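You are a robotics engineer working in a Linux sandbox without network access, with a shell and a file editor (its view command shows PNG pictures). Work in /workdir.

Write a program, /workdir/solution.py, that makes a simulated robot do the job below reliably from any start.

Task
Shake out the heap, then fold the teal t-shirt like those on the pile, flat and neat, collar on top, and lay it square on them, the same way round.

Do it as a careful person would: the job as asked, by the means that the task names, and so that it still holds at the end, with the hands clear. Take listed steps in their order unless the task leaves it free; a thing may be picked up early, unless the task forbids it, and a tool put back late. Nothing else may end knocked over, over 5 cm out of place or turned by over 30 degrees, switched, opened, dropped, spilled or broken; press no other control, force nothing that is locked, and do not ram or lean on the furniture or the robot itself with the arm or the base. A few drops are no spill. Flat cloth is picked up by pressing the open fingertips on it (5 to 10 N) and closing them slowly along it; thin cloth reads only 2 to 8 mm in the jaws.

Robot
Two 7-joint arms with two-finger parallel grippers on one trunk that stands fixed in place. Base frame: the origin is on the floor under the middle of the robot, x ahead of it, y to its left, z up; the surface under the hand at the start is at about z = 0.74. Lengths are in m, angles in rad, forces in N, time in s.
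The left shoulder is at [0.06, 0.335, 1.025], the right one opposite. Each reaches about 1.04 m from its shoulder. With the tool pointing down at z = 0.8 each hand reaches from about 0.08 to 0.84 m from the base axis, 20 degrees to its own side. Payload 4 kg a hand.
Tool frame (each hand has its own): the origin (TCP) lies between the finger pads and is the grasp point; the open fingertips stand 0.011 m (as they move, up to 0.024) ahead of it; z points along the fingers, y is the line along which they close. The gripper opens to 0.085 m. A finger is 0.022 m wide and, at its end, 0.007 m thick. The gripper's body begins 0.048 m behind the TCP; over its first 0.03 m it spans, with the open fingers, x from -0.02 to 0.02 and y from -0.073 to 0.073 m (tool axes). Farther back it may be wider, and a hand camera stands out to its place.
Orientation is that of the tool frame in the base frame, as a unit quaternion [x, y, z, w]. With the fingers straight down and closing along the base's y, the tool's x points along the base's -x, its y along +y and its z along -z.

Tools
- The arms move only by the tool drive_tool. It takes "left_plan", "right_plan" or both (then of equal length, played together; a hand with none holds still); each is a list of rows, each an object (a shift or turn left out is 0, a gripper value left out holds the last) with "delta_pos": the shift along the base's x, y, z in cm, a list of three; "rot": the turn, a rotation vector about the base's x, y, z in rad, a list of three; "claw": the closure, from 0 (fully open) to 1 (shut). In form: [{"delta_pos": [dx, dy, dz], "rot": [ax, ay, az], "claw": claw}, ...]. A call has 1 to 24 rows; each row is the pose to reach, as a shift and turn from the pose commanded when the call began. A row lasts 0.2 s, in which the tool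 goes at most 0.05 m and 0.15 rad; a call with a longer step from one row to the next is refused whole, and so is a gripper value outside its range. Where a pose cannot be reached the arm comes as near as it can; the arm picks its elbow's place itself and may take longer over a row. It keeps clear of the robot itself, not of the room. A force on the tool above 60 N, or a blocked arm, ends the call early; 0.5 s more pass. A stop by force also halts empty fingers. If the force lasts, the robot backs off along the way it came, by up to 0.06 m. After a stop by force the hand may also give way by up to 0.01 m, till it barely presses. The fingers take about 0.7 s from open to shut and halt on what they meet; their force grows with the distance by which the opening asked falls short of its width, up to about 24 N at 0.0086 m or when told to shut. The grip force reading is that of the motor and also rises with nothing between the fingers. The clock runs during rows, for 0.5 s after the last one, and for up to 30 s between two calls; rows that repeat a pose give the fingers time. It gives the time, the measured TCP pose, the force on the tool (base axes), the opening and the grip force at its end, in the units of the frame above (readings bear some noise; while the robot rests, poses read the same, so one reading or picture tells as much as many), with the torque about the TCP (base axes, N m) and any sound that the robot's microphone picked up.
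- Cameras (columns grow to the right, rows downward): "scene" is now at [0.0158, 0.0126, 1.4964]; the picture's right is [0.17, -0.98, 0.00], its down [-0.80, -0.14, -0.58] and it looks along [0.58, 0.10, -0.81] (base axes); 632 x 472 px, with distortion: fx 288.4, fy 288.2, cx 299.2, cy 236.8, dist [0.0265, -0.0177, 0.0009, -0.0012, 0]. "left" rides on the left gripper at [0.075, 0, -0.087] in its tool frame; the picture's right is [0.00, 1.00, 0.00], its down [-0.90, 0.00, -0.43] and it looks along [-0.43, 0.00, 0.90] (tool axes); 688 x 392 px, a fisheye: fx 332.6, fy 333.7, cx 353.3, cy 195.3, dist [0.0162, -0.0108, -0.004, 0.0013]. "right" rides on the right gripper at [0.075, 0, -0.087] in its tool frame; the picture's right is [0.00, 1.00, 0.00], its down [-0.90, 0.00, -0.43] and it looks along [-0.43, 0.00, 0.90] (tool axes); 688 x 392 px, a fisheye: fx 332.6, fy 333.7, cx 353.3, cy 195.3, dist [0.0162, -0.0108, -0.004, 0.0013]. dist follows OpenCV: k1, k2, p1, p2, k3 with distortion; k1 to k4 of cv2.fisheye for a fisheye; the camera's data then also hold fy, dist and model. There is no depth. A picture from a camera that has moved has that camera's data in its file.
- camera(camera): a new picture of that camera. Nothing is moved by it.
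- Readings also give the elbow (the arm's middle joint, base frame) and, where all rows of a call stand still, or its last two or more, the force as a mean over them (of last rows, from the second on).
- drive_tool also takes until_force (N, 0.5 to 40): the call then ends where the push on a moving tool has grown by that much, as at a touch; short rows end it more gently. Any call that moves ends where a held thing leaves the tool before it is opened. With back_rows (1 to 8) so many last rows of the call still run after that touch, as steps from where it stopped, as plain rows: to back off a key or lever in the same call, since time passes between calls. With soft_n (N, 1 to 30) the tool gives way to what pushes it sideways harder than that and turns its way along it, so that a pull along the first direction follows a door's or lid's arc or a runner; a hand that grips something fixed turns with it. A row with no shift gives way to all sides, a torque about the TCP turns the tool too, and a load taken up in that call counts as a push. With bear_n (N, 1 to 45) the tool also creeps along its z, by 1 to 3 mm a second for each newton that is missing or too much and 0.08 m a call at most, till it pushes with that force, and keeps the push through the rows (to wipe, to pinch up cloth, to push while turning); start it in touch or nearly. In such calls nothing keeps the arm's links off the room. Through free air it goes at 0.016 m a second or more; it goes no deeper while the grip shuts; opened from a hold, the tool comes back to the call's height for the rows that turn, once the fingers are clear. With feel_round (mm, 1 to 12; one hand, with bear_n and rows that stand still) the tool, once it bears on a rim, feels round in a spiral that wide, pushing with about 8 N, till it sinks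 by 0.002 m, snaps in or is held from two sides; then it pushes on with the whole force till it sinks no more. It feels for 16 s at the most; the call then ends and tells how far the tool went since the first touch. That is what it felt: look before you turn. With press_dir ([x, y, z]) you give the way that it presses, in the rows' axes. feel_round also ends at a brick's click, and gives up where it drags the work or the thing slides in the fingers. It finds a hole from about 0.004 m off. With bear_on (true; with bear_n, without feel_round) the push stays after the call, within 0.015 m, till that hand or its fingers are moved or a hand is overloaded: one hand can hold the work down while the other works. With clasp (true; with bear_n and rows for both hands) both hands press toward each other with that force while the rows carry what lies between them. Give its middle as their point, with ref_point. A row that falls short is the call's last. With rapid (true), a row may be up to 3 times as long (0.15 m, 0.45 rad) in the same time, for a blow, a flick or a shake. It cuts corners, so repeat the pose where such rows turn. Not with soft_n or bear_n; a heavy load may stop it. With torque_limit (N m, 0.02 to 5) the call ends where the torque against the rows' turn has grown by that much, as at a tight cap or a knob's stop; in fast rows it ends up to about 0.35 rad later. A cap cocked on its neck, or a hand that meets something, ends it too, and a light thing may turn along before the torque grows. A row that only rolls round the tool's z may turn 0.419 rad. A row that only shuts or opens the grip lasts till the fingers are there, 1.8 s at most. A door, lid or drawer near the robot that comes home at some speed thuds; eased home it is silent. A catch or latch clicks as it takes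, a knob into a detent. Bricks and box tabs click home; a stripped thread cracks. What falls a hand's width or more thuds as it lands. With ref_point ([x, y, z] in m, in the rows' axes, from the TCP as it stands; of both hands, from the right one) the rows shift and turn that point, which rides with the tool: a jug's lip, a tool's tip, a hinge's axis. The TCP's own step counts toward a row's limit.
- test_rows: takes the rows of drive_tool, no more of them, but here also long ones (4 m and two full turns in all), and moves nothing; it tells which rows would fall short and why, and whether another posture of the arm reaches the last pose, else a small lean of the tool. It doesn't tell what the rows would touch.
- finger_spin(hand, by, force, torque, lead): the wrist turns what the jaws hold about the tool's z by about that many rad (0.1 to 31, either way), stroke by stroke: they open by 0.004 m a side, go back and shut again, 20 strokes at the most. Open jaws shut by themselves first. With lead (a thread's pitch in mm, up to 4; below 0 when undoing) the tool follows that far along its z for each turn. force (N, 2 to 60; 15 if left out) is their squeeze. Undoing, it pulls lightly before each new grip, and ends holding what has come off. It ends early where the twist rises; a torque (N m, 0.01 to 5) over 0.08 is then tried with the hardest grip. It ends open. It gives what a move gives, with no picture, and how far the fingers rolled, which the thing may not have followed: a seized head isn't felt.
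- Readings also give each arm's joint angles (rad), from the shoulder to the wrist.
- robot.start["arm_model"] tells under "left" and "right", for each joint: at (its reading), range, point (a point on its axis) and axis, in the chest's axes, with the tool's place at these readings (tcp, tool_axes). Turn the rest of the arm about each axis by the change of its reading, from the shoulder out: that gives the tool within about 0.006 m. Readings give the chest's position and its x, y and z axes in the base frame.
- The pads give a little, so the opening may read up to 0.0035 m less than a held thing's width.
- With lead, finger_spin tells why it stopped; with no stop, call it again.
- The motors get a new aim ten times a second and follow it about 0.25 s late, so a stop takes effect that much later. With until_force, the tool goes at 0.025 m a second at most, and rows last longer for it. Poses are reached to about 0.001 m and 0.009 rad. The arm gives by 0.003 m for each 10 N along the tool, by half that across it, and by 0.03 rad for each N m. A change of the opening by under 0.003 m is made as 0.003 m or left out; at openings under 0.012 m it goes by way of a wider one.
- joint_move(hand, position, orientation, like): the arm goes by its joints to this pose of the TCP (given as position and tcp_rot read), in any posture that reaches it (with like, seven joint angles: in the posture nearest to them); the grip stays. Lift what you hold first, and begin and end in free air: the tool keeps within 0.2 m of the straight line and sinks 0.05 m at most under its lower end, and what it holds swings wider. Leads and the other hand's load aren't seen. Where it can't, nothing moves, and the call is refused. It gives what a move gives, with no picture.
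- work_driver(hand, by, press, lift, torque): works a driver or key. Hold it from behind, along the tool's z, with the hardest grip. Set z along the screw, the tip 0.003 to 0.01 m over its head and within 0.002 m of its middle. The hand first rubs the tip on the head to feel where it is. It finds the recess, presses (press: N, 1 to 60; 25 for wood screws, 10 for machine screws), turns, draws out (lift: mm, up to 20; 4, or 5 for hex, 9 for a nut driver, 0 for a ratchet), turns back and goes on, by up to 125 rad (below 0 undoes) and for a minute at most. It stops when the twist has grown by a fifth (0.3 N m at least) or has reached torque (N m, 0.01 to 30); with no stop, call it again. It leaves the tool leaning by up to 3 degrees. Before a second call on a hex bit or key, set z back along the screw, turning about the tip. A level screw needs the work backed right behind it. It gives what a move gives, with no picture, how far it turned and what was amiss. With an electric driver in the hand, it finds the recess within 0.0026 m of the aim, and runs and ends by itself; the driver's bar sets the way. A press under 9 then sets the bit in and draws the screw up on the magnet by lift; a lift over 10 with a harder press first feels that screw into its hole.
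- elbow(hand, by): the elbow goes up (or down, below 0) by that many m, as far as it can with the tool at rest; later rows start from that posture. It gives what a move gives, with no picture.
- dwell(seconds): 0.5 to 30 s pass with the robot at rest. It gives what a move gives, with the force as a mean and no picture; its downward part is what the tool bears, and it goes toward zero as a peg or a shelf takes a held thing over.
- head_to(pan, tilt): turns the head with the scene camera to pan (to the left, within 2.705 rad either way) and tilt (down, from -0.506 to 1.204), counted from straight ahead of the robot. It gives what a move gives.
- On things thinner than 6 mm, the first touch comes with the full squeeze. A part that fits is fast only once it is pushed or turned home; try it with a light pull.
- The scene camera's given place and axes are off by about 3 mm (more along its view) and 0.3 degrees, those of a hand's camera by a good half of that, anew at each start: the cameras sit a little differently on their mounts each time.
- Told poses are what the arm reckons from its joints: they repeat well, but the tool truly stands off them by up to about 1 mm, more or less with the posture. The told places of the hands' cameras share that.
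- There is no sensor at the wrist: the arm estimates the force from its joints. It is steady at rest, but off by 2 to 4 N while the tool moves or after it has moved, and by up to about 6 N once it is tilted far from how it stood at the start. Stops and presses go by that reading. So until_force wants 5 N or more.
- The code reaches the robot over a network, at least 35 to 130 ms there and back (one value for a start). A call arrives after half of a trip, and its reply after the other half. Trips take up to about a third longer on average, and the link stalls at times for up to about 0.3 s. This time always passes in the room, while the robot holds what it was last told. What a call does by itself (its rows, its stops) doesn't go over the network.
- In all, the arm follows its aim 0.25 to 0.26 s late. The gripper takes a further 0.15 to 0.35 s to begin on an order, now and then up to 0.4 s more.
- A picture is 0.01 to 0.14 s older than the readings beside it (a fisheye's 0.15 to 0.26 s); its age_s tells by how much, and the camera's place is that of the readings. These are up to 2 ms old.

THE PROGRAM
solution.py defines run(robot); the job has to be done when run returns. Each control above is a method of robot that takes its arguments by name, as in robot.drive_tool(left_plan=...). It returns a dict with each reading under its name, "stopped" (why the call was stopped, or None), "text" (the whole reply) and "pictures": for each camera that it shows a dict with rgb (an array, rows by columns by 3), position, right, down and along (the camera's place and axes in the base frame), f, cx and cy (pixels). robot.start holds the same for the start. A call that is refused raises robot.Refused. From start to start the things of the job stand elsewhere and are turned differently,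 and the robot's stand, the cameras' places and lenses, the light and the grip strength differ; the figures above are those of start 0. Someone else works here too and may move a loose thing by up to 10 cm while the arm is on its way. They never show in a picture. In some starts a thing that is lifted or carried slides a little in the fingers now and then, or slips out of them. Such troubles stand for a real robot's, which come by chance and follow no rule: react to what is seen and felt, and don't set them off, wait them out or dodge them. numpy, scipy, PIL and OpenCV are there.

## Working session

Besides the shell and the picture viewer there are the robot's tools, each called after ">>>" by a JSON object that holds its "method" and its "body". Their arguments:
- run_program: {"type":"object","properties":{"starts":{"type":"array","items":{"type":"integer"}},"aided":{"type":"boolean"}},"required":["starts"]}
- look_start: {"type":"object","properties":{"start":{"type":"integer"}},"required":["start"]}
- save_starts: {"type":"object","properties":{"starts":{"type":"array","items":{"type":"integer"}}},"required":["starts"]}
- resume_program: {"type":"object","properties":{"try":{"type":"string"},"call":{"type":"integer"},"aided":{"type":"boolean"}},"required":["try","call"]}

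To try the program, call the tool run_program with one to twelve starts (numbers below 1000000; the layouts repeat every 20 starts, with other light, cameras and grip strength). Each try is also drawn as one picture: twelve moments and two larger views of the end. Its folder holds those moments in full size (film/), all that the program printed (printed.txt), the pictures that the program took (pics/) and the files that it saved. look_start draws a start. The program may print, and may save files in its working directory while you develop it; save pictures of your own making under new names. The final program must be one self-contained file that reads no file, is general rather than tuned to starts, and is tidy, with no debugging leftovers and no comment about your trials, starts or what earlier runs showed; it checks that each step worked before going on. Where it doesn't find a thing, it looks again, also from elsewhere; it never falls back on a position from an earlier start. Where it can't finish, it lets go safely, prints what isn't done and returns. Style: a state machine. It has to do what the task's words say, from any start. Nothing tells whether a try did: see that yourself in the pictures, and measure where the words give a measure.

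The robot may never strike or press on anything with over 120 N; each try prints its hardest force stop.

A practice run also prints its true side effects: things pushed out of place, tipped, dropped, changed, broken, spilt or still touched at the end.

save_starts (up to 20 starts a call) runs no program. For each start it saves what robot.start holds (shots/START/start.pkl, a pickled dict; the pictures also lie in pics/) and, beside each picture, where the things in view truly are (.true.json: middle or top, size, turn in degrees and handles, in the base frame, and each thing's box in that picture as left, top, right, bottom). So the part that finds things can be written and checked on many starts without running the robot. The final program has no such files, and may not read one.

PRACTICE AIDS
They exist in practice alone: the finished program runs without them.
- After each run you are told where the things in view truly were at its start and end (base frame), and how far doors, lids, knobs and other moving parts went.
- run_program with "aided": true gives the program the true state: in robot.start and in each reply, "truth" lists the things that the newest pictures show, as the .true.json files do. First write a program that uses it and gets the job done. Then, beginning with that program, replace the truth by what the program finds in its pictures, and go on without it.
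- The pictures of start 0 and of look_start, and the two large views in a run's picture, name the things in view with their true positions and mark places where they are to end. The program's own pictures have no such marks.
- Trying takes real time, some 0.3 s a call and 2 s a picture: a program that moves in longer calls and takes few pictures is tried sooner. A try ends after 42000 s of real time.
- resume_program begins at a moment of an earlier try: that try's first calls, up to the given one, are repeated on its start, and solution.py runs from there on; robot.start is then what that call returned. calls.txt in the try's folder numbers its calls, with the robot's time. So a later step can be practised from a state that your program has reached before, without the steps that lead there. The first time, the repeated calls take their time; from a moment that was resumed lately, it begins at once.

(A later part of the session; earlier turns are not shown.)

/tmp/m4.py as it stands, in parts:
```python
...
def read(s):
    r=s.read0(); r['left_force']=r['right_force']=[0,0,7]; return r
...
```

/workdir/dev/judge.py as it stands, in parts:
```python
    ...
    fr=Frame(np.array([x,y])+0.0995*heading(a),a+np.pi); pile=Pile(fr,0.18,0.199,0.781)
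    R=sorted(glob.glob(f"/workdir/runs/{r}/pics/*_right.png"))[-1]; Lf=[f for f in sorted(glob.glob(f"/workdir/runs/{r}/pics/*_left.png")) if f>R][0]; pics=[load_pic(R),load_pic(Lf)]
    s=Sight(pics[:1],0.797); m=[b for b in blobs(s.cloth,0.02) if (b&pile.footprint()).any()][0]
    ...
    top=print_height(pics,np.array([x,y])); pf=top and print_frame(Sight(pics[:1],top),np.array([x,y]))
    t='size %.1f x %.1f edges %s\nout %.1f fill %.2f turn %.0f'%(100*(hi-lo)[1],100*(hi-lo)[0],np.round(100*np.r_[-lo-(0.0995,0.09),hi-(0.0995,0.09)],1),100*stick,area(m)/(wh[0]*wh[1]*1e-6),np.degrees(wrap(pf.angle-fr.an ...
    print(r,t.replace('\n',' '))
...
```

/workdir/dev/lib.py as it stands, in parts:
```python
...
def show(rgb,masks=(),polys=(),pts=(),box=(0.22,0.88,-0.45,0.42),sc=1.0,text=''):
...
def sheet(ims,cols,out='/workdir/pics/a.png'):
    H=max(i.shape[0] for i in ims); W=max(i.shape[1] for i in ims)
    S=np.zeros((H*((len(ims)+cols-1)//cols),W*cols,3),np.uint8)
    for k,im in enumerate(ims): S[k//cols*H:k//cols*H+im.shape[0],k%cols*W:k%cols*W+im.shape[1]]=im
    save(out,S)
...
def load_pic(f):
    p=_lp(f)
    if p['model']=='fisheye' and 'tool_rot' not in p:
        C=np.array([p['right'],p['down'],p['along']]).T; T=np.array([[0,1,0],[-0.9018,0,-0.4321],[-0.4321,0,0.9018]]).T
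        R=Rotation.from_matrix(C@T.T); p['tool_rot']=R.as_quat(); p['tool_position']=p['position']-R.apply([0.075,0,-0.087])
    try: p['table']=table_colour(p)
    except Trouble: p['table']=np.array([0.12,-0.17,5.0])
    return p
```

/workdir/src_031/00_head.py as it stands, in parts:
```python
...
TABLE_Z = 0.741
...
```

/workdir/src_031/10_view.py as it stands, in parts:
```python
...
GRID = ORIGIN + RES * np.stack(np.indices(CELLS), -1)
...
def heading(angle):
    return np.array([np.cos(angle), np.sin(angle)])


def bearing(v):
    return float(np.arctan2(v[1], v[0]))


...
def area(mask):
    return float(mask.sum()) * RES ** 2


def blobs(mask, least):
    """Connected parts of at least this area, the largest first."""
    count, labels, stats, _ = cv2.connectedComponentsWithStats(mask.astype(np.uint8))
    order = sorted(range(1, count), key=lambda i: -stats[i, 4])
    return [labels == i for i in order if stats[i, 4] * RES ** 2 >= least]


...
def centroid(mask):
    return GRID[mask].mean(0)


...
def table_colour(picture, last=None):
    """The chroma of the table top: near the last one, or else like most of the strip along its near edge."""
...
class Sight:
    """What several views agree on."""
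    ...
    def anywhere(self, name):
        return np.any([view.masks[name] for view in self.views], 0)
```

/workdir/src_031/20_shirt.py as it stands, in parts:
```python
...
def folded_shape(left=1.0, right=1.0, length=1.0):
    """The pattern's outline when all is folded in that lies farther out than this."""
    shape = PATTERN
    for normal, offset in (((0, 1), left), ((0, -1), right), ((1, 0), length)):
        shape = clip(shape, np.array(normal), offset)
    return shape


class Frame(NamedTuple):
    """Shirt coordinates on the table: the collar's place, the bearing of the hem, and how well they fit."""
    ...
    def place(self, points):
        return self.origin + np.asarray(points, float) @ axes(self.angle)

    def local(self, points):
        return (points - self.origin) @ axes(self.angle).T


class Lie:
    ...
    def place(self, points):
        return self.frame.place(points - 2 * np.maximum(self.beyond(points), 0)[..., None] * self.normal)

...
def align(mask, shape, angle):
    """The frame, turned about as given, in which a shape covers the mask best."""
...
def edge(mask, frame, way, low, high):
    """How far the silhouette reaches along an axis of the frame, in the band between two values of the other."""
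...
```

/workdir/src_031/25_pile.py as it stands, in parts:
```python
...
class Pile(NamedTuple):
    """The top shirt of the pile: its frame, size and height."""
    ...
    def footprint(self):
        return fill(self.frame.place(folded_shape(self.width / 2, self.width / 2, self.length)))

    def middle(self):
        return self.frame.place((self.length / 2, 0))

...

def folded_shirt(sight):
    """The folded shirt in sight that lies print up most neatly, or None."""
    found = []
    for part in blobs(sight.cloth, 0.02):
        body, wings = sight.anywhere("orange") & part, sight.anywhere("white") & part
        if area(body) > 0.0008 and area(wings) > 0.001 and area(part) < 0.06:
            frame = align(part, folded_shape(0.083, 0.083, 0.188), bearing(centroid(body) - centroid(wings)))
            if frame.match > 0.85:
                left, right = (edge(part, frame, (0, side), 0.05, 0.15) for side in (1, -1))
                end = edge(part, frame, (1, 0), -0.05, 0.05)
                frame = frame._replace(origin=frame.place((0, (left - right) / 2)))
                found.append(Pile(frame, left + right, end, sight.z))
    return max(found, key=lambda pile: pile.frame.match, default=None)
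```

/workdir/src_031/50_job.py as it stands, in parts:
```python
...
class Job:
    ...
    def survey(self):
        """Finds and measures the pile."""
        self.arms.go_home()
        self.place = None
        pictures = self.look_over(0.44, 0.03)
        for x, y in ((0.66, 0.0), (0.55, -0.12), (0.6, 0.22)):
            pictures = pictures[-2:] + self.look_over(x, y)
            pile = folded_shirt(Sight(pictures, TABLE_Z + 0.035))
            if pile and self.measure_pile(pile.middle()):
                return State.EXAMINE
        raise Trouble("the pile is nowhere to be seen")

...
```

View /workdir/pics/a.png

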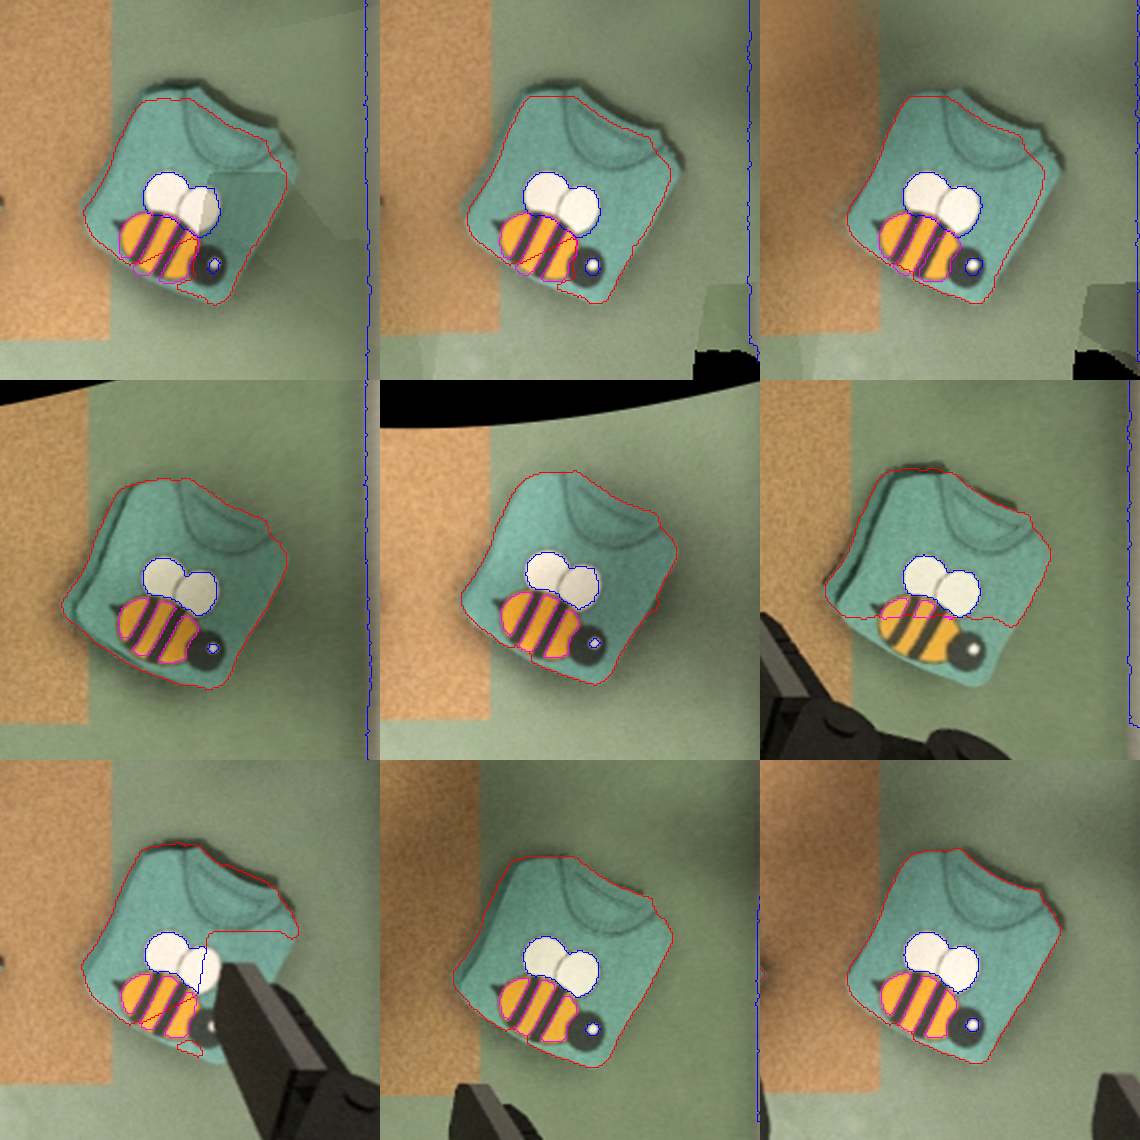

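```bash
cd /workdir; cat > /tmp/t16.py <<'E'
import sys,glob,json
from multiprocessing import Pool
exec(open('/workdir/dev/lib.py').read())
PL=json.load(open('/workdir/dev/piles.json'))
def cands(s):
    out=[]
    for part in blobs(s.cloth,0.02):
        body,wings=s.anywhere('orange')&part,s.anywhere('white')&part
        if area(body)>0.0008 and area(wings)>0.001 and area(part)<0.06:
            fr=align(part, folded_shape(0.083, 0.083, 0.188), bearing(centroid(body) - centroid(wings)))
            out.append((centroid(part),fr.match))
    return out
def one(r):
    n=int(r.split('start')[1]); xy=np.array(PL[str(n%20)][:2])
    fs=[f for f in sorted(glob.glob(f'{r}/pics/*.png')) if not f.split('/')[-1].startswith('000')][:4]
    P=[load_pic(f) for f in fs]
    def split(c): return max([m for p,m in c if np.linalg.norm(p-xy)<0.05],default=0),max([m for p,m in c if np.linalg.norm(p-xy)>=0.05],default=0)
    a=split(cands(Sight(P,TABLE_Z+0.035))); S=[split(cands(Sight([p],TABLE_Z+0.035))) for p in P]
    return r.split('/')[-1],a[0],a[1],max(s[0] for s in S),max(s[1] for s in S),[round(s[0],2) for s in S]
R=[r for k in ('022','023','028','030','031','032') for r in sorted(glob.glob(f'/workdir/runs/{k}_start*'))]
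with Pool(4) as p: res=p.map(one,R)
for x in sorted(res,key=lambda x:x[1])[:14]: print('%s all %.3f (other %.2f) single %.3f (other %.2f) %s'%x)
A=np.array([x[1:5] for x in res]); print(len(A),'min',A.min(0),'median',np.median(A,0),'max',A.max(0))
E
python /tmp/t16.py
```

```text
032_start51232 all 0.840 (other 0.00) single 0.940 (other 0.00) [np.float64(0.91), np.float64(0.94), 0, np.float64(0.67)]
031_start712 all 0.864 (other 0.00) single 0.943 (other 0.00) [np.float64(0.89), np.float64(0.94), np.float64(0.75), np.float64(0.65)]
028_start1129 all 0.879 (other 0.00) single 0.902 (other 0.00) [np.float64(0.9), np.float64(0.9), np.float64(0.9), np.float64(0.86)]
032_start818 all 0.882 (other 0.00) single 0.942 (other 0.00) [np.float64(0.9), np.float64(0.94), np.float64(0.81), np.float64(0.7)]
022_start317 all 0.883 (other 0.00) single 0.877 (other 0.00) [np.float64(0.86), np.float64(0.88), np.float64(0.85), np.float64(0.85)]
030_start617 all 0.883 (other 0.00) single 0.888 (other 0.00) [np.float64(0.85), np.float64(0.89), np.float64(0.85), np.float64(0.85)]
030_start612 all 0.884 (other 0.00) single 0.941 (other 0.00) [np.float64(0.89), np.float64(0.94), 0, np.float64(0.65)]
028_start517 all 0.885 (other 0.00) single 0.894 (other 0.00) [np.float64(0.85), np.float64(0.89), np.float64(0.85), np.float64(0.83)]
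031_start710 all 0.886 (other 0.00) single 0.916 (other 0.00) [np.float64(0.86), np.float64(0.92), np.float64(0.72), 0]
032_start77770 all 0.888 (other 0.00) single 0.918 (other 0.00) [np.float64(0.87), np.float64(0.92), np.float64(0.73), 0]
032_start90017 all 0.889 (other 0.00) single 0.885 (other 0.00) [np.float64(0.87), np.float64(0.89), np.float64(0.85), np.float64(0.84)]
030_start618 all 0.889 (other 0.00) single 0.940 (other 0.00) [np.float64(0.9), np.float64(0.94), np.float64(0.81), np.float64(0.71)]
032_start807 all 0.891 (other 0.00) single 0.927 (other 0.00) [np.float64(0.84), np.float64(0.69), np.float64(0.85), np.float64(0.93)]
028_start1073 all 0.891 (other 0.00) single 0.894 (other 0.00) [np.float64(0.88), np.float64(0.86), np.float64(0.89), np.float64(0.88)]
70 min [0.84  0.    0.875 0.   ] median [0.907 0.    0.918 0.   ] max [0.941 0.    0.949 0.   ]
```

```bash
cd /workdir; python - <<'E'
import re
p='src/25_pile.py'; s=open(p).read()
s=s.replace("def folded_shirt(sight):\n","def folded_shirt(sight, least_match=0.85):\n").replace("if frame.match > 0.85:","if frame.match > least_match:")
open(p,'w').write(s)
p='src/50_job.py'; s=open(p).read()
s=s.replace("pile = folded_shirt(Sight(pictures, TABLE_Z + 0.035))","pile = folded_shirt(Sight(pictures, TABLE_Z + 0.035), least_match=0.7)")
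s=s.replace('"""Finds and measures the pile."""','"""Finds the pile roughly from high up, then measures it from close by."""')
open(p,'w').write(s)
E
cat src/*.py > solution.py; diff solution_031.py solution.py; awk 'length>120' solution.py | wc -l; cp solution.py solution_033.py
cat > /tmp/t17.py <<'E'
import glob
exec(open('/workdir/dev/lib.py').read())
fs=[f for f in sorted(glob.glob('/workdir/runs/032_start51232/pics/*.png')) if not f.split('/')[-1].startswith('000')][:4]
print(folded_shirt(Sight([load_pic(f) for f in fs],TABLE_Z+0.035),least_match=0.7).middle(),'true (0.605,-0.268)')
E
python /tmp/t17.py; python -c "import solution; print(solution.run)"; rm -rf __pycache__
```

```text
513c513
< def folded_shirt(sight):
---
> def folded_shirt(sight, least_match=0.85):
520c520
<             if frame.match > 0.85:
---
>             if frame.match > least_match:
1080c1080
<         """Finds and measures the pile."""
---
>         """Finds the pile roughly from high up, then measures it from close by."""
1086c1086
<             pile = folded_shirt(Sight(pictures, TABLE_Z + 0.035))
---
>             pile = folded_shirt(Sight(pictures, TABLE_Z + 0.035), least_match=0.7)
0
[ 0.608 -0.26 ] true (0.605,-0.268)
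<function run at 0x7f4861b296c0>
```

>>> {"method": "run_program", "body": {"starts": [34012,61852,48218,12910,73507,29117,85609,40301,56714,93406,17803,68919], "aided": false}}

```text
start 34012: the program ran to its end; ended at 243 s after 132 calls; force stops 0; side effects: none; picture: runs/033_start34012/film.png
truly, at the start (base frame, m): teal t-shirt middle [0.549, 0.041, 0.774], its own corners (two of the hem, then the upper outer ends) [[0.645, 0.073, 0.743], [0.553, 0.076, 0.741], [0.48, 0.113, 0.744], [0.583, -0.054, 0.741]], the middle of its top edge [0.454, 0.001, 0.751], 23% lying open; folded teal t-shirt middle [0.605, -0.268, 0.77], turned -118.0 degrees; folded teal t-shirt middle [0.607, -0.265, 0.75], turned -121.0 degrees; pot saucer middle [0.567, 0.37, 0.749], turned -90.0 degrees
truly, at the end (base frame, m): teal t-shirt middle [0.598, -0.267, 0.792], its own corners (two of the hem, then the upper outer ends) [[0.706, -0.25, 0.786], [0.652, -0.337, 0.791], [0.641, -0.262, 0.786], [0.615, -0.319, 0.798]], the middle of its top edge [0.688, -0.321, 0.782], 30% lying open; folded teal t-shirt middle [0.605, -0.268, 0.77], turned -118.0 degrees; folded teal t-shirt middle [0.607, -0.265, 0.75], turned -121.0 degrees

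start 61852: the program ran to its end; ended at 227 s after 129 calls; force stops 0; side effects: none; picture: runs/033_start61852/film.png
truly, at the start (base frame, m): teal t-shirt middle [0.549, 0.041, 0.774], its own corners (two of the hem, then the upper outer ends) [[0.645, 0.072, 0.743], [0.553, 0.076, 0.741], [0.48, 0.113, 0.744], [0.583, -0.054, 0.741]], the middle of its top edge [0.454, 0.001, 0.751], 23% lying open; pot saucer middle [0.567, 0.37, 0.749], turned -90.0 degrees; folded teal t-shirt middle [0.605, -0.268, 0.77], turned -118.0 degrees; can pot middle [0.567, 0.47, 0.767], turned -90.0 degrees; folded teal t-shirt middle [0.607, -0.265, 0.75], turned -121.0 degrees; coir block middle [0.567, 0.555, 0.772], turned -90.0 degrees; tea towel middle [0.741, 0.455, 0.767], its own corners [[0.645, 0.532, 0.755], [0.723, 0.523, 0.766], [0.829, 0.349, 0.755], [0.7, 0.516, 0.791]], 19% lying open; bee pick middle [0.567, 0.625, 0.794], turned -90.0 degrees
truly, at the end (base frame, m): teal t-shirt middle [0.599, -0.268, 0.793], its own corners (two of the hem, then the upper outer ends) [[0.695, -0.269, 0.79], [0.659, -0.333, 0.788], [0.653, -0.265, 0.786], [0.608, -0.314, 0.797]], the middle of its top edge [0.688, -0.315, 0.782], 28% lying open; folded teal t-shirt middle [0.605, -0.268, 0.77], turned -118.0 degrees; folded teal t-shirt middle [0.607, -0.265, 0.75], turned -121.0 degrees

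start 48218: the program ran to its end; ended at 226 s after 127 calls; force stops 0; side effects: none; picture: runs/033_start48218/film.png
truly, at the start (base frame, m): teal t-shirt middle [0.545, 0.019, 0.774], its own corners (two of the hem, then the upper outer ends) [[0.449, -0.012, 0.743], [0.541, -0.016, 0.741], [0.614, -0.053, 0.744], [0.511, 0.115, 0.741]], the middle of its top edge [0.64, 0.06, 0.751], 23% lying open; pot saucer middle [0.567, 0.37, 0.749], turned -90.0 degrees; can pot middle [0.567, 0.47, 0.767], turned -90.0 degrees; folded teal t-shirt middle [0.625, -0.271, 0.77], turned -120.0 degrees; folded teal t-shirt middle [0.626, -0.267, 0.75], turned -123.0 degrees; coir block middle [0.567, 0.555, 0.772], turned -90.0 degrees; tea towel middle [0.74, 0.455, 0.767], its own corners [[0.644, 0.533, 0.755], [0.723, 0.523, 0.766], [0.829, 0.35, 0.755], [0.7, 0.516, 0.791]], 19% lying open; bee pick middle [0.567, 0.625, 0.794], turned -90.0 degrees; gift tray middle [0.737, 0.48, 0.752], turned -90.0 degrees
truly, at the end (base frame, m): teal t-shirt middle [0.614, -0.273, 0.794], its own corners (two of the hem, then the upper outer ends) [[0.712, -0.269, 0.787], [0.68, -0.347, 0.789], [0.584, -0.313, 0.79], [0.637, -0.286, 0.786]], the middle of its top edge [0.699, -0.321, 0.787], 28% lying open; folded teal t-shirt middle [0.625, -0.271, 0.77], turned -120.0 degrees; folded teal t-shirt middle [0.626, -0.267, 0.75], turned -123.0 degrees

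start 12910: the program ran to its end; ended at 247 s after 135 calls; force stops 0; side effects: none; picture: runs/033_start12910/film.png
truly, at the start (base frame, m): teal t-shirt middle [0.549, 0.041, 0.774], its own corners (two of the hem, then the upper outer ends) [[0.645, 0.072, 0.743], [0.553, 0.076, 0.741], [0.48, 0.113, 0.744], [0.583, -0.054, 0.741]], the middle of its top edge [0.454, 0.001, 0.751], 23% lying open; folded teal t-shirt middle [0.608, -0.286, 0.77], turned -68.0 degrees; folded teal t-shirt middle [0.61, -0.276, 0.75], turned -71.0 degrees; pot saucer middle [0.567, 0.37, 0.749], turned -90.0 degrees
truly, at the end (base frame, m): teal t-shirt middle [0.599, -0.289, 0.793], its own corners (two of the hem, then the upper outer ends) [[0.67, -0.231, 0.787], [0.674, -0.295, 0.792], [0.615, -0.239, 0.791], [0.642, -0.322, 0.801]], the middle of its top edge [0.69, -0.247, 0.784], 28% lying open; folded teal t-shirt middle [0.608, -0.286, 0.77], turned -68.0 degrees; folded teal t-shirt middle [0.61, -0.276, 0.75], turned -71.0 degrees

start 73507: the program ran to its end; ended at 234 s after 128 calls; force stops 0; side effects: none; picture: runs/033_start73507/film.png
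truly, at the start (base frame, m): teal t-shirt middle [0.545, 0.019, 0.774], its own corners (two of the hem, then the upper outer ends) [[0.449, -0.012, 0.743], [0.541, -0.016, 0.741], [0.614, -0.053, 0.744], [0.511, 0.114, 0.741]], the middle of its top edge [0.64, 0.059, 0.751], 23% lying open; pot saucer middle [0.567, 0.37, 0.749], turned -90.0 degrees; folded teal t-shirt middle [0.736, -0.321, 0.77], turned -76.0 degrees; can pot middle [0.567, 0.47, 0.767], turned -90.0 degrees; folded teal t-shirt middle [0.739, -0.312, 0.75], turned -79.0 degrees; coir block middle [0.567, 0.555, 0.772], turned -90.0 degrees; bee pick middle [0.567, 0.625, 0.794], turned -90.0 degrees; tea towel middle [0.741, 0.455, 0.767], its own corners [[0.645, 0.532, 0.755], [0.723, 0.523, 0.766], [0.829, 0.349, 0.755], [0.7, 0.516, 0.791]], 19% lying open
truly, at the end (base frame, m): teal t-shirt middle [0.729, -0.324, 0.792], its own corners (two of the hem, then the upper outer ends) [[0.8, -0.253, 0.795], [0.826, -0.36, 0.787], [0.75, -0.353, 0.79], [0.753, -0.293, 0.79]], the middle of its top edge [0.825, -0.292, 0.782], 30% lying open; folded teal t-shirt middle [0.736, -0.321, 0.77], turned -76.0 degrees; folded teal t-shirt middle [0.739, -0.312, 0.75], turned -79.0 degrees

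start 29117: the program ran to its end; ended at 245 s after 130 calls; force stops 0; side effects: none; picture: runs/033_start29117/film.png
truly, at the start (base frame, m): teal t-shirt middle [0.549, 0.041, 0.774], its own corners (two of the hem, then the upper outer ends) [[0.645, 0.073, 0.743], [0.553, 0.076, 0.741], [0.48, 0.113, 0.744], [0.583, -0.054, 0.741]], the middle of its top edge [0.454, 0.001, 0.751], 23% lying open; pot saucer middle [0.567, 0.37, 0.749], turned -90.0 degrees; can pot middle [0.567, 0.47, 0.767], turned -90.0 degrees
truly, at the end (base frame, m): teal t-shirt middle [0.693, -0.323, 0.792], its own corners (two of the hem, then the upper outer ends) [[0.79, -0.286, 0.786], [0.77, -0.365, 0.793], [0.732, -0.294, 0.79], [0.732, -0.357, 0.795]], the middle of its top edge [0.79, -0.34, 0.782], 29% lying open; folded teal t-shirt middle [0.694, -0.324, 0.77], turned -98.0 degrees; folded teal t-shirt middle [0.699, -0.32, 0.75], turned -101.0 degrees

start 85609: the program ran to its end; ended at 255 s after 136 calls; force stops 0; side effects: none; picture: runs/033_start85609/film.png
truly, at the start (base frame, m): teal t-shirt middle [0.549, 0.041, 0.774], its own corners (two of the hem, then the upper outer ends) [[0.645, 0.072, 0.743], [0.553, 0.076, 0.741], [0.48, 0.113, 0.744], [0.583, -0.054, 0.741]], the middle of its top edge [0.454, 0.001, 0.751], 23% lying open; folded teal t-shirt middle [0.68, -0.242, 0.77], turned -107.0 degrees; folded teal t-shirt middle [0.684, -0.239, 0.75], turned -110.0 degrees; pot saucer middle [0.567, 0.37, 0.749], turned -90.0 degrees
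truly, at the end (base frame, m): teal t-shirt middle [0.682, -0.242, 0.792], its own corners (two of the hem, then the upper outer ends) [[0.775, -0.224, 0.79], [0.739, -0.323, 0.786], [0.724, -0.235, 0.786], [0.723, -0.29, 0.797]], the middle of its top edge [0.779, -0.28, 0.777], 30% lying open; folded teal t-shirt middle [0.68, -0.242, 0.77], turned -107.0 degrees; folded teal t-shirt middle [0.684, -0.239, 0.75], turned -110.0 degrees

start 40301: the program ran to its end; ended at 230 s after 131 calls; force stops 0; side effects: none; picture: runs/033_start40301/film.png
truly, at the start (base frame, m): teal t-shirt middle [0.545, 0.019, 0.774], its own corners (two of the hem, then the upper outer ends) [[0.449, -0.012, 0.743], [0.541, -0.016, 0.741], [0.614, -0.053, 0.744], [0.511, 0.115, 0.741]], the middle of its top edge [0.64, 0.06, 0.751], 23% lying open; folded teal t-shirt middle [0.739, -0.301, 0.77], turned -84.0 degrees; folded teal t-shirt middle [0.744, -0.293, 0.75], turned -86.0 degrees; pot saucer middle [0.567, 0.37, 0.749], turned -90.0 degrees
truly, at the end (base frame, m): teal t-shirt middle [0.737, -0.304, 0.793], its own corners (two of the hem, then the upper outer ends) [[0.82, -0.244, 0.789], [0.823, -0.341, 0.789], [0.749, -0.36, 0.79], [0.796, -0.282, 0.787]], the middle of its top edge [0.831, -0.294, 0.784], 27% lying open; folded teal t-shirt middle [0.739, -0.301, 0.77], turned -84.0 degrees; folded teal t-shirt middle [0.744, -0.293, 0.75], turned -86.0 degrees

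start 56714: the program ran to its end; ended at 245 s after 127 calls; force stops 0; side effects: none; picture: runs/033_start56714/film.png
truly, at the start (base frame, m): teal t-shirt middle [0.549, 0.041, 0.774], its own corners (two of the hem, then the upper outer ends) [[0.645, 0.072, 0.743], [0.553, 0.076, 0.741], [0.48, 0.113, 0.744], [0.583, -0.054, 0.741]], the middle of its top edge [0.454, 0.001, 0.751], 23% lying open; pot saucer middle [0.567, 0.37, 0.749], turned -90.0 degrees; folded teal t-shirt middle [0.686, -0.296, 0.77], turned -110.0 degrees; can pot middle [0.567, 0.47, 0.767], turned -90.0 degrees; folded teal t-shirt middle [0.69, -0.293, 0.75], turned -113.0 degrees; coir block middle [0.567, 0.555, 0.772], turned -90.0 degrees; bee pick middle [0.567, 0.625, 0.794], turned -90.0 degrees; tea towel middle [0.741, 0.455, 0.767], its own corners [[0.645, 0.532, 0.755], [0.723, 0.523, 0.766], [0.829, 0.349, 0.755], [0.7, 0.516, 0.791]], 19% lying open; gift tray middle [0.737, 0.48, 0.752], turned -90.0 degrees; pick holder middle [0.567, 0.628, 0.755], turned -90.0 degrees
truly, at the end (base frame, m): teal t-shirt middle [0.685, -0.295, 0.792], its own corners (two of the hem, then the upper outer ends) [[0.775, -0.287, 0.79], [0.744, -0.352, 0.789], [0.727, -0.293, 0.794], [0.711, -0.347, 0.797]], the middle of its top edge [0.789, -0.315, 0.78], 30% lying open; folded teal t-shirt middle [0.686, -0.296, 0.77], turned -110.0 degrees; folded teal t-shirt middle [0.69, -0.293, 0.75], turned -113.0 degrees

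start 93406: the program ran to its end; ended at 236 s after 132 calls; force stops 0; side effects: none; picture: runs/033_start93406/film.png
truly, at the start (base frame, m): teal t-shirt middle [0.545, 0.019, 0.774], its own corners (two of the hem, then the upper outer ends) [[0.449, -0.012, 0.743], [0.541, -0.016, 0.741], [0.614, -0.053, 0.744], [0.511, 0.115, 0.741]], the middle of its top edge [0.64, 0.06, 0.751], 23% lying open; folded teal t-shirt middle [0.668, -0.225, 0.77], turned -62.0 degrees; folded teal t-shirt middle [0.669, -0.217, 0.75], turned -64.0 degrees; pot saucer middle [0.567, 0.37, 0.749], turned -90.0 degrees
truly, at the end (base frame, m): teal t-shirt middle [0.662, -0.228, 0.793], its own corners (two of the hem, then the upper outer ends) [[0.712, -0.157, 0.786], [0.75, -0.248, 0.789], [0.691, -0.269, 0.789], [0.682, -0.229, 0.794]], the middle of its top edge [0.753, -0.169, 0.78], 29% lying open; folded teal t-shirt middle [0.668, -0.225, 0.77], turned -62.0 degrees; folded teal t-shirt middle [0.669, -0.217, 0.75], turned -64.0 degrees; pot saucer middle [0.567, 0.37, 0.749], turned -90.0 degrees

start 17803: the program ran to its end; ended at 239 s after 133 calls; force stops 0; side effects: none; picture: runs/033_start17803/film.png
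truly, at the start (base frame, m): teal t-shirt middle [0.545, 0.019, 0.774], its own corners (two of the hem, then the upper outer ends) [[0.449, -0.012, 0.743], [0.541, -0.016, 0.741], [0.614, -0.053, 0.744], [0.511, 0.114, 0.741]], the middle of its top edge [0.64, 0.059, 0.751], 23% lying open; pot saucer middle [0.567, 0.37, 0.749], turned -90.0 degrees; can pot middle [0.567, 0.47, 0.767], turned -90.0 degrees; coir block middle [0.567, 0.555, 0.772], turned -90.0 degrees; tea towel middle [0.741, 0.455, 0.767], its own corners [[0.645, 0.532, 0.755], [0.723, 0.523, 0.766], [0.829, 0.349, 0.755], [0.7, 0.516, 0.791]], 19% lying open
truly, at the end (base frame, m): teal t-shirt middle [0.702, -0.309, 0.793], its own corners (two of the hem, then the upper outer ends) [[0.773, -0.247, 0.79], [0.788, -0.328, 0.788], [0.716, -0.343, 0.789], [0.751, -0.328, 0.798]], the middle of its top edge [0.795, -0.28, 0.782], 28% lying open; folded teal t-shirt middle [0.709, -0.304, 0.77], turned -75.0 degrees; folded teal t-shirt middle [0.712, -0.294, 0.75], turned -78.0 degrees

start 68919: the program ran to its end; ended at 230 s after 129 calls; force stops 0; side effects: none; picture: runs/033_start68919/film.png
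truly, at the start (base frame, m): teal t-shirt middle [0.545, 0.019, 0.774], its own corners (two of the hem, then the upper outer ends) [[0.449, -0.012, 0.743], [0.541, -0.016, 0.741], [0.614, -0.053, 0.744], [0.511, 0.114, 0.741]], the middle of its top edge [0.64, 0.059, 0.751], 23% lying open; folded teal t-shirt middle [0.598, -0.277, 0.77], turned -60.0 degrees; folded teal t-shirt middle [0.598, -0.27, 0.75], turned -63.0 degrees; pot saucer middle [0.567, 0.37, 0.749], turned -90.0 degrees; can pot middle [0.567, 0.47, 0.767], turned -90.0 degrees; coir block middle [0.567, 0.555, 0.772], turned -90.0 degrees; tea towel middle [0.741, 0.455, 0.767], its own corners [[0.645, 0.532, 0.755], [0.723, 0.523, 0.766], [0.829, 0.349, 0.755], [0.7, 0.516, 0.791]], 19% lying open
truly, at the end (base frame, m): teal t-shirt middle [0.602, -0.286, 0.793], its own corners (two of the hem, then the upper outer ends) [[0.652, -0.183, 0.789], [0.695, -0.303, 0.79], [0.606, -0.321, 0.791], [0.604, -0.24, 0.788]], the middle of its top edge [0.696, -0.252, 0.781], 29% lying open; folded teal t-shirt middle [0.598, -0.277, 0.77], turned -60.0 degrees; folded teal t-shirt middle [0.598, -0.27, 0.75], turned -63.0 degrees
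```

```bash
cd /workdir; cmp solution.py runs/033_start34012/solution.py && echo "same as run"; cat runs/033_*/printed.txt; python dev/judge.py $(cd runs; ls -d 033_*); for d in runs/033_*; do echo -n "$d pictures: "; ls $d/pics/*.png | wc -l; done
```

```text
same as run
033_start12910 size 17.4 x 19.6 edges [-0.3 -0.1  0.  -0.5] out 0.6 fill 0.93 turn 1
033_start17803 size 18.3 x 19.7 edges [-0.3 -0.3  0.1  0.6] out 0.7 fill 0.89 turn -1
033_start29117 size 18.2 x 19.9 edges [ 0.5  0.2 -0.5 -0.1] out 0.6 fill 0.91 turn -4
033_start34012 size 18.2 x 20.4 edges [-0.1 -0.1  0.6  0.3] out 0.6 fill 0.90 turn -3
033_start40301 size 22.8 x 24.6 edges [0.4 0.5 4.2 4.2] out 3.9 fill 0.72 turn -4
033_start48218 size 17.4 x 19.8 edges [-0.4 -0.5  0.4 -0. ] out 0.8 fill 0.91 turn 1
033_start56714 size 18.2 x 20.6 edges [ 1.   0.7 -0.2 -0.5] out 1.0 fill 0.90 turn 4
033_start61852 size 18.3 x 20.2 edges [ 0.  -0.4  0.3  0.7] out 0.7 fill 0.88 turn -2
033_start68919 size 18.1 x 20.3 edges [ 0.3 -0.9  0.1  1. ] out 0.9 fill 0.92 turn -10
033_start73507 size 19.6 x 20.3 edges [0.2 0.5 0.2 1.1] out 0.8 fill 0.90 turn 3
033_start85609 size 19.2 x 20.4 edges [ 0.9  0.4 -0.3  0.8] out 1.6 fill 0.87 turn -5
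033_start93406 size 17.4 x 20.4 edges [ 0.4  0.3  0.1 -0.8] out 0.6 fill 0.90 turn 3
runs/033_start12910 pictures: 34
runs/033_start17803 pictures: 34
runs/033_start29117 pictures: 34
runs/033_start34012 pictures: 34
runs/033_start40301 pictures: 34
runs/033_start48218 pictures: 34
runs/033_start56714 pictures: 34
runs/033_start61852 pictures: 34
runs/033_start68919 pictures: 34
runs/033_start73507 pictures: 34
runs/033_start85609 pictures: 34
runs/033_start93406 pictures: 34
```

View /workdir/pics/a.png

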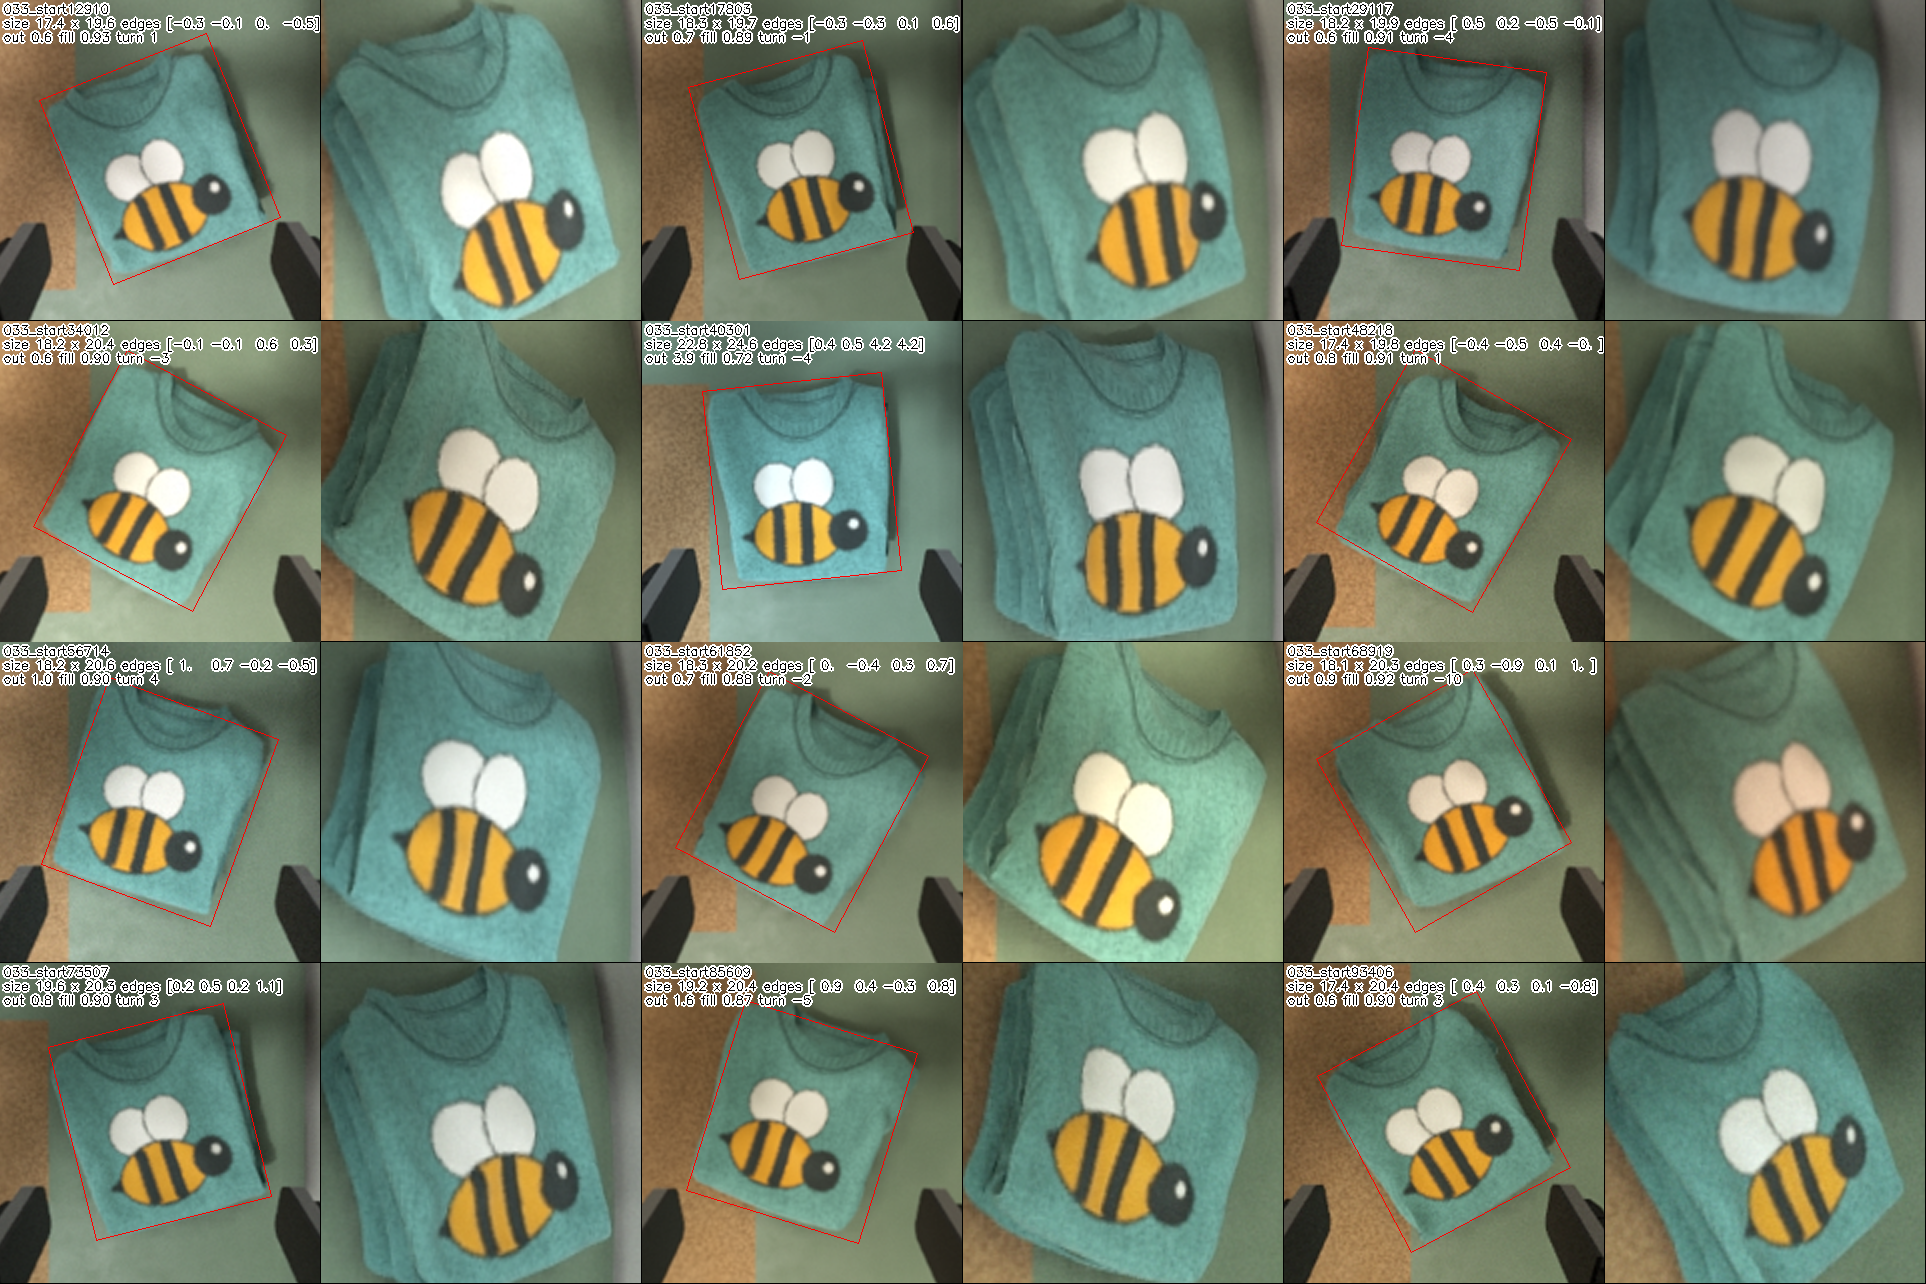

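```bash
cd /workdir; cat > /tmp/t18.py <<'E'
import sys,glob,json
exec(open('/workdir/dev/lib.py').read())
P=json.load(open('/workdir/dev/piles.json'))
ims=[]
for r in sys.argv[1:]:
    n=int(r.split('start')[1]); x,y,a=P[str(n%20)]
    fr=Frame(np.array([x,y])+0.0995*heading(a),a+np.pi); pile=Pile(fr,0.18,0.199,0.781)
    R=[f for f in sorted(glob.glob(f"/workdir/runs/{r}/pics/*_right.png")) if not f.split('/')[-1].startswith('000')]
    col=None
    for f in R:
        p=load_pic(f); alone=p['table']
        if p['position'][2]>TABLE_Z+0.3 or col is None: col=table_colour(p,col)
        p['table']=col
    print(r,'table colour alone',alone,'tracked',col)
    s=Sight([p],0.797); m=[b for b in blobs(s.cloth,0.02) if (b&pile.footprint()).any()][0]
    L=fr.local(GRID[m])-(0.0995,0); lo,hi=L.min(0),L.max(0)
    (c,wh,ang)=cv2.minAreaRect((GRID[m]*1000).astype(np.float32)); own=(np.radians(ang)-fr.angle+np.pi/4)%(np.pi/2)-np.pi/4
    print('   size %.1f x %.1f edges'%(100*(hi-lo)[1],100*(hi-lo)[0]),np.round(100*np.r_[-lo-(0.0995,0.09),hi-(0.0995,0.09)],1),'outline turn %.1f'%np.degrees(own),'own rect',np.round(wh))
    for nm,F in (('pile axes',fr),('own axes',Frame(fr.origin,fr.angle+own))):
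        k=np.array([edge(m,F,w,*b) for w,b in (((-1,0),(-.07,.07)),((1,0),(-.07,.07)),((0,-1),(.03,.17)),((0,1),(.03,.17)))]); Q=F.local(GRID[m])
        print('   past its median edge (collar, fold, sides),',nm,np.round(100*(np.array([(-Q[:,0]).max(),Q[:,0].max(),(-Q[:,1]).max(),Q[:,1].max()])-k),1))
    rect=fr.place([(0,-.09),(0,.09),(.199,.09),(.199,-.09)])
    ims.append(cv2.resize(show(s.views[0].rgb,masks=[m],polys=[rect],box=(x-0.15,x+0.15,y-0.15,y+0.15),text=r),None,fx=2,fy=2,interpolation=cv2.INTER_CUBIC))
sheet(ims,3)
E
python /tmp/t18.py 033_start40301 033_start85609 033_start68919; ls runs/033_start85609/film
```

```text
033_start40301 table colour alone [ 0.12 -0.17  5.  ] tracked [ 0.194 -0.085  5.1  ]
   size 17.6 x 19.9 edges [-0.1 -0.5  0.1  0.1] outline turn -0.2 own rect [199. 176.]
   past its median edge (collar, fold, sides), pile axes [0.7 0.1 0.5 0.3]
   past its median edge (collar, fold, sides), own axes [0.7 0.1 0.5 0.3]
033_start85609 table colour alone [ 0.083 -0.234  4.97 ] tracked [ 0.083 -0.234  4.97 ]
   size 19.2 x 20.4 edges [ 0.9  0.4 -0.3  0.8] outline turn -1.4 own rect [192. 204.]
   past its median edge (collar, fold, sides), pile axes [0.5 0.2 0.3 1.6]
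   past its median edge (collar, fold, sides), own axes [0.6 0.1 0.5 1.4]
033_start68919 table colour alone [ 0.033 -0.255  4.905] tracked [ 0.033 -0.255  4.905]
   size 18.1 x 20.3 edges [ 0.3 -0.9  0.1  1. ] outline turn -3.4 own rect [198. 179.]
   past its median edge (collar, fold, sides), pile axes [0.9 0.5 0.2 0.4]
   past its median edge (collar, fold, sides), own axes [0.4 0.2 0.4 0.2]
00_0s.png
01_24s.png
02_37s.png
03_61s.png
04_81s.png
05_103s.png
06_122s.png
07_146s.png
08_173s.png
09_204s.png
10_226s.png
11_255s.png
```

View /workdir/pics/a.png

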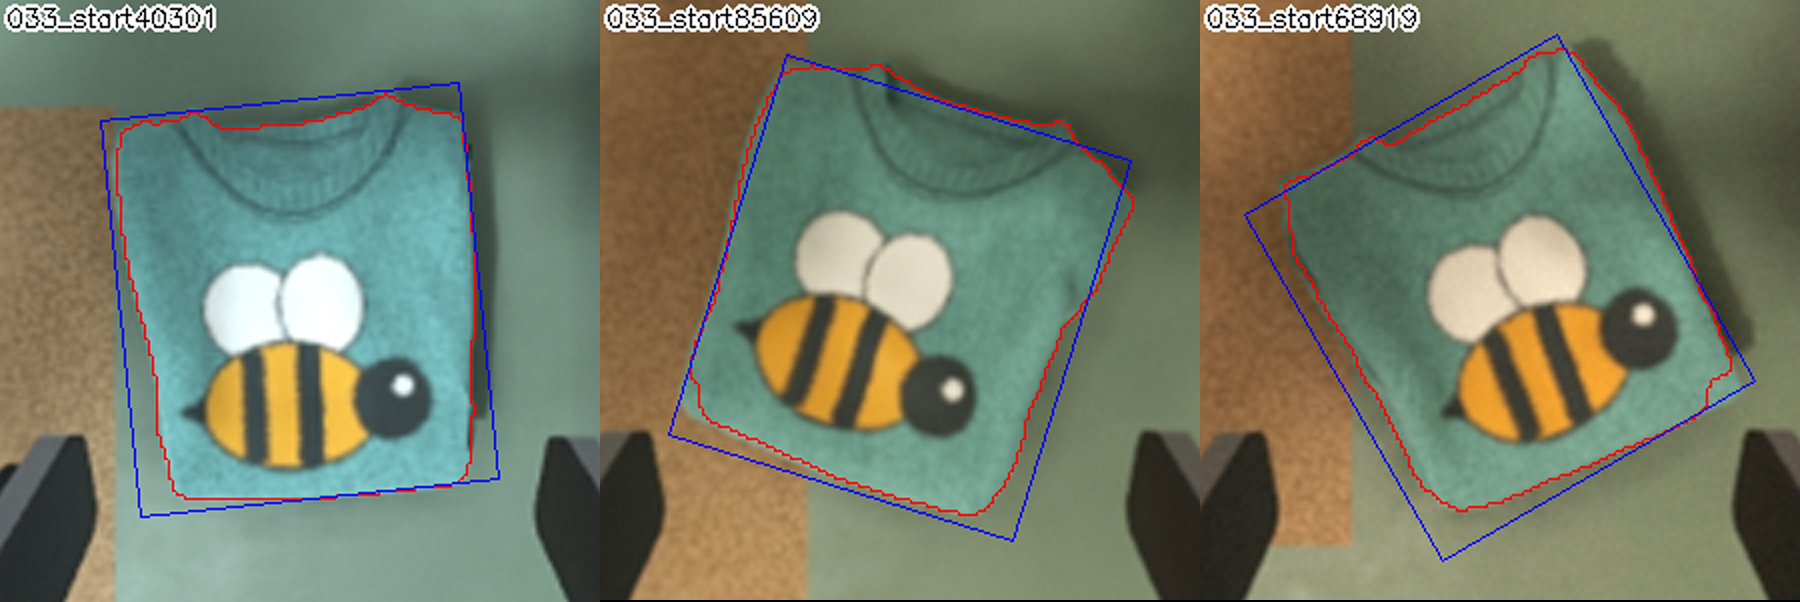

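View /workdir/runs/033_start85609/film.png

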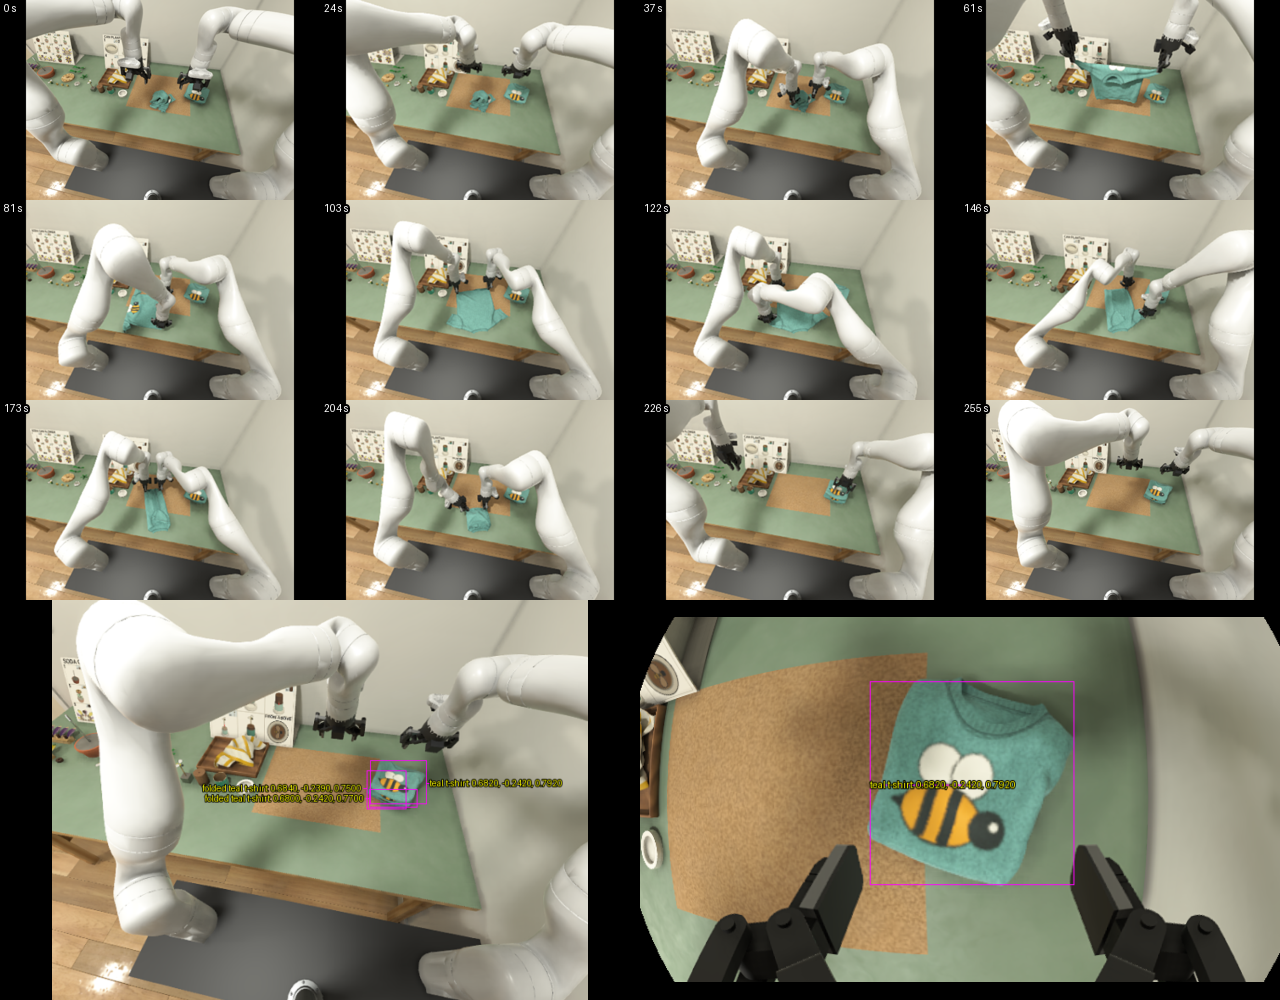

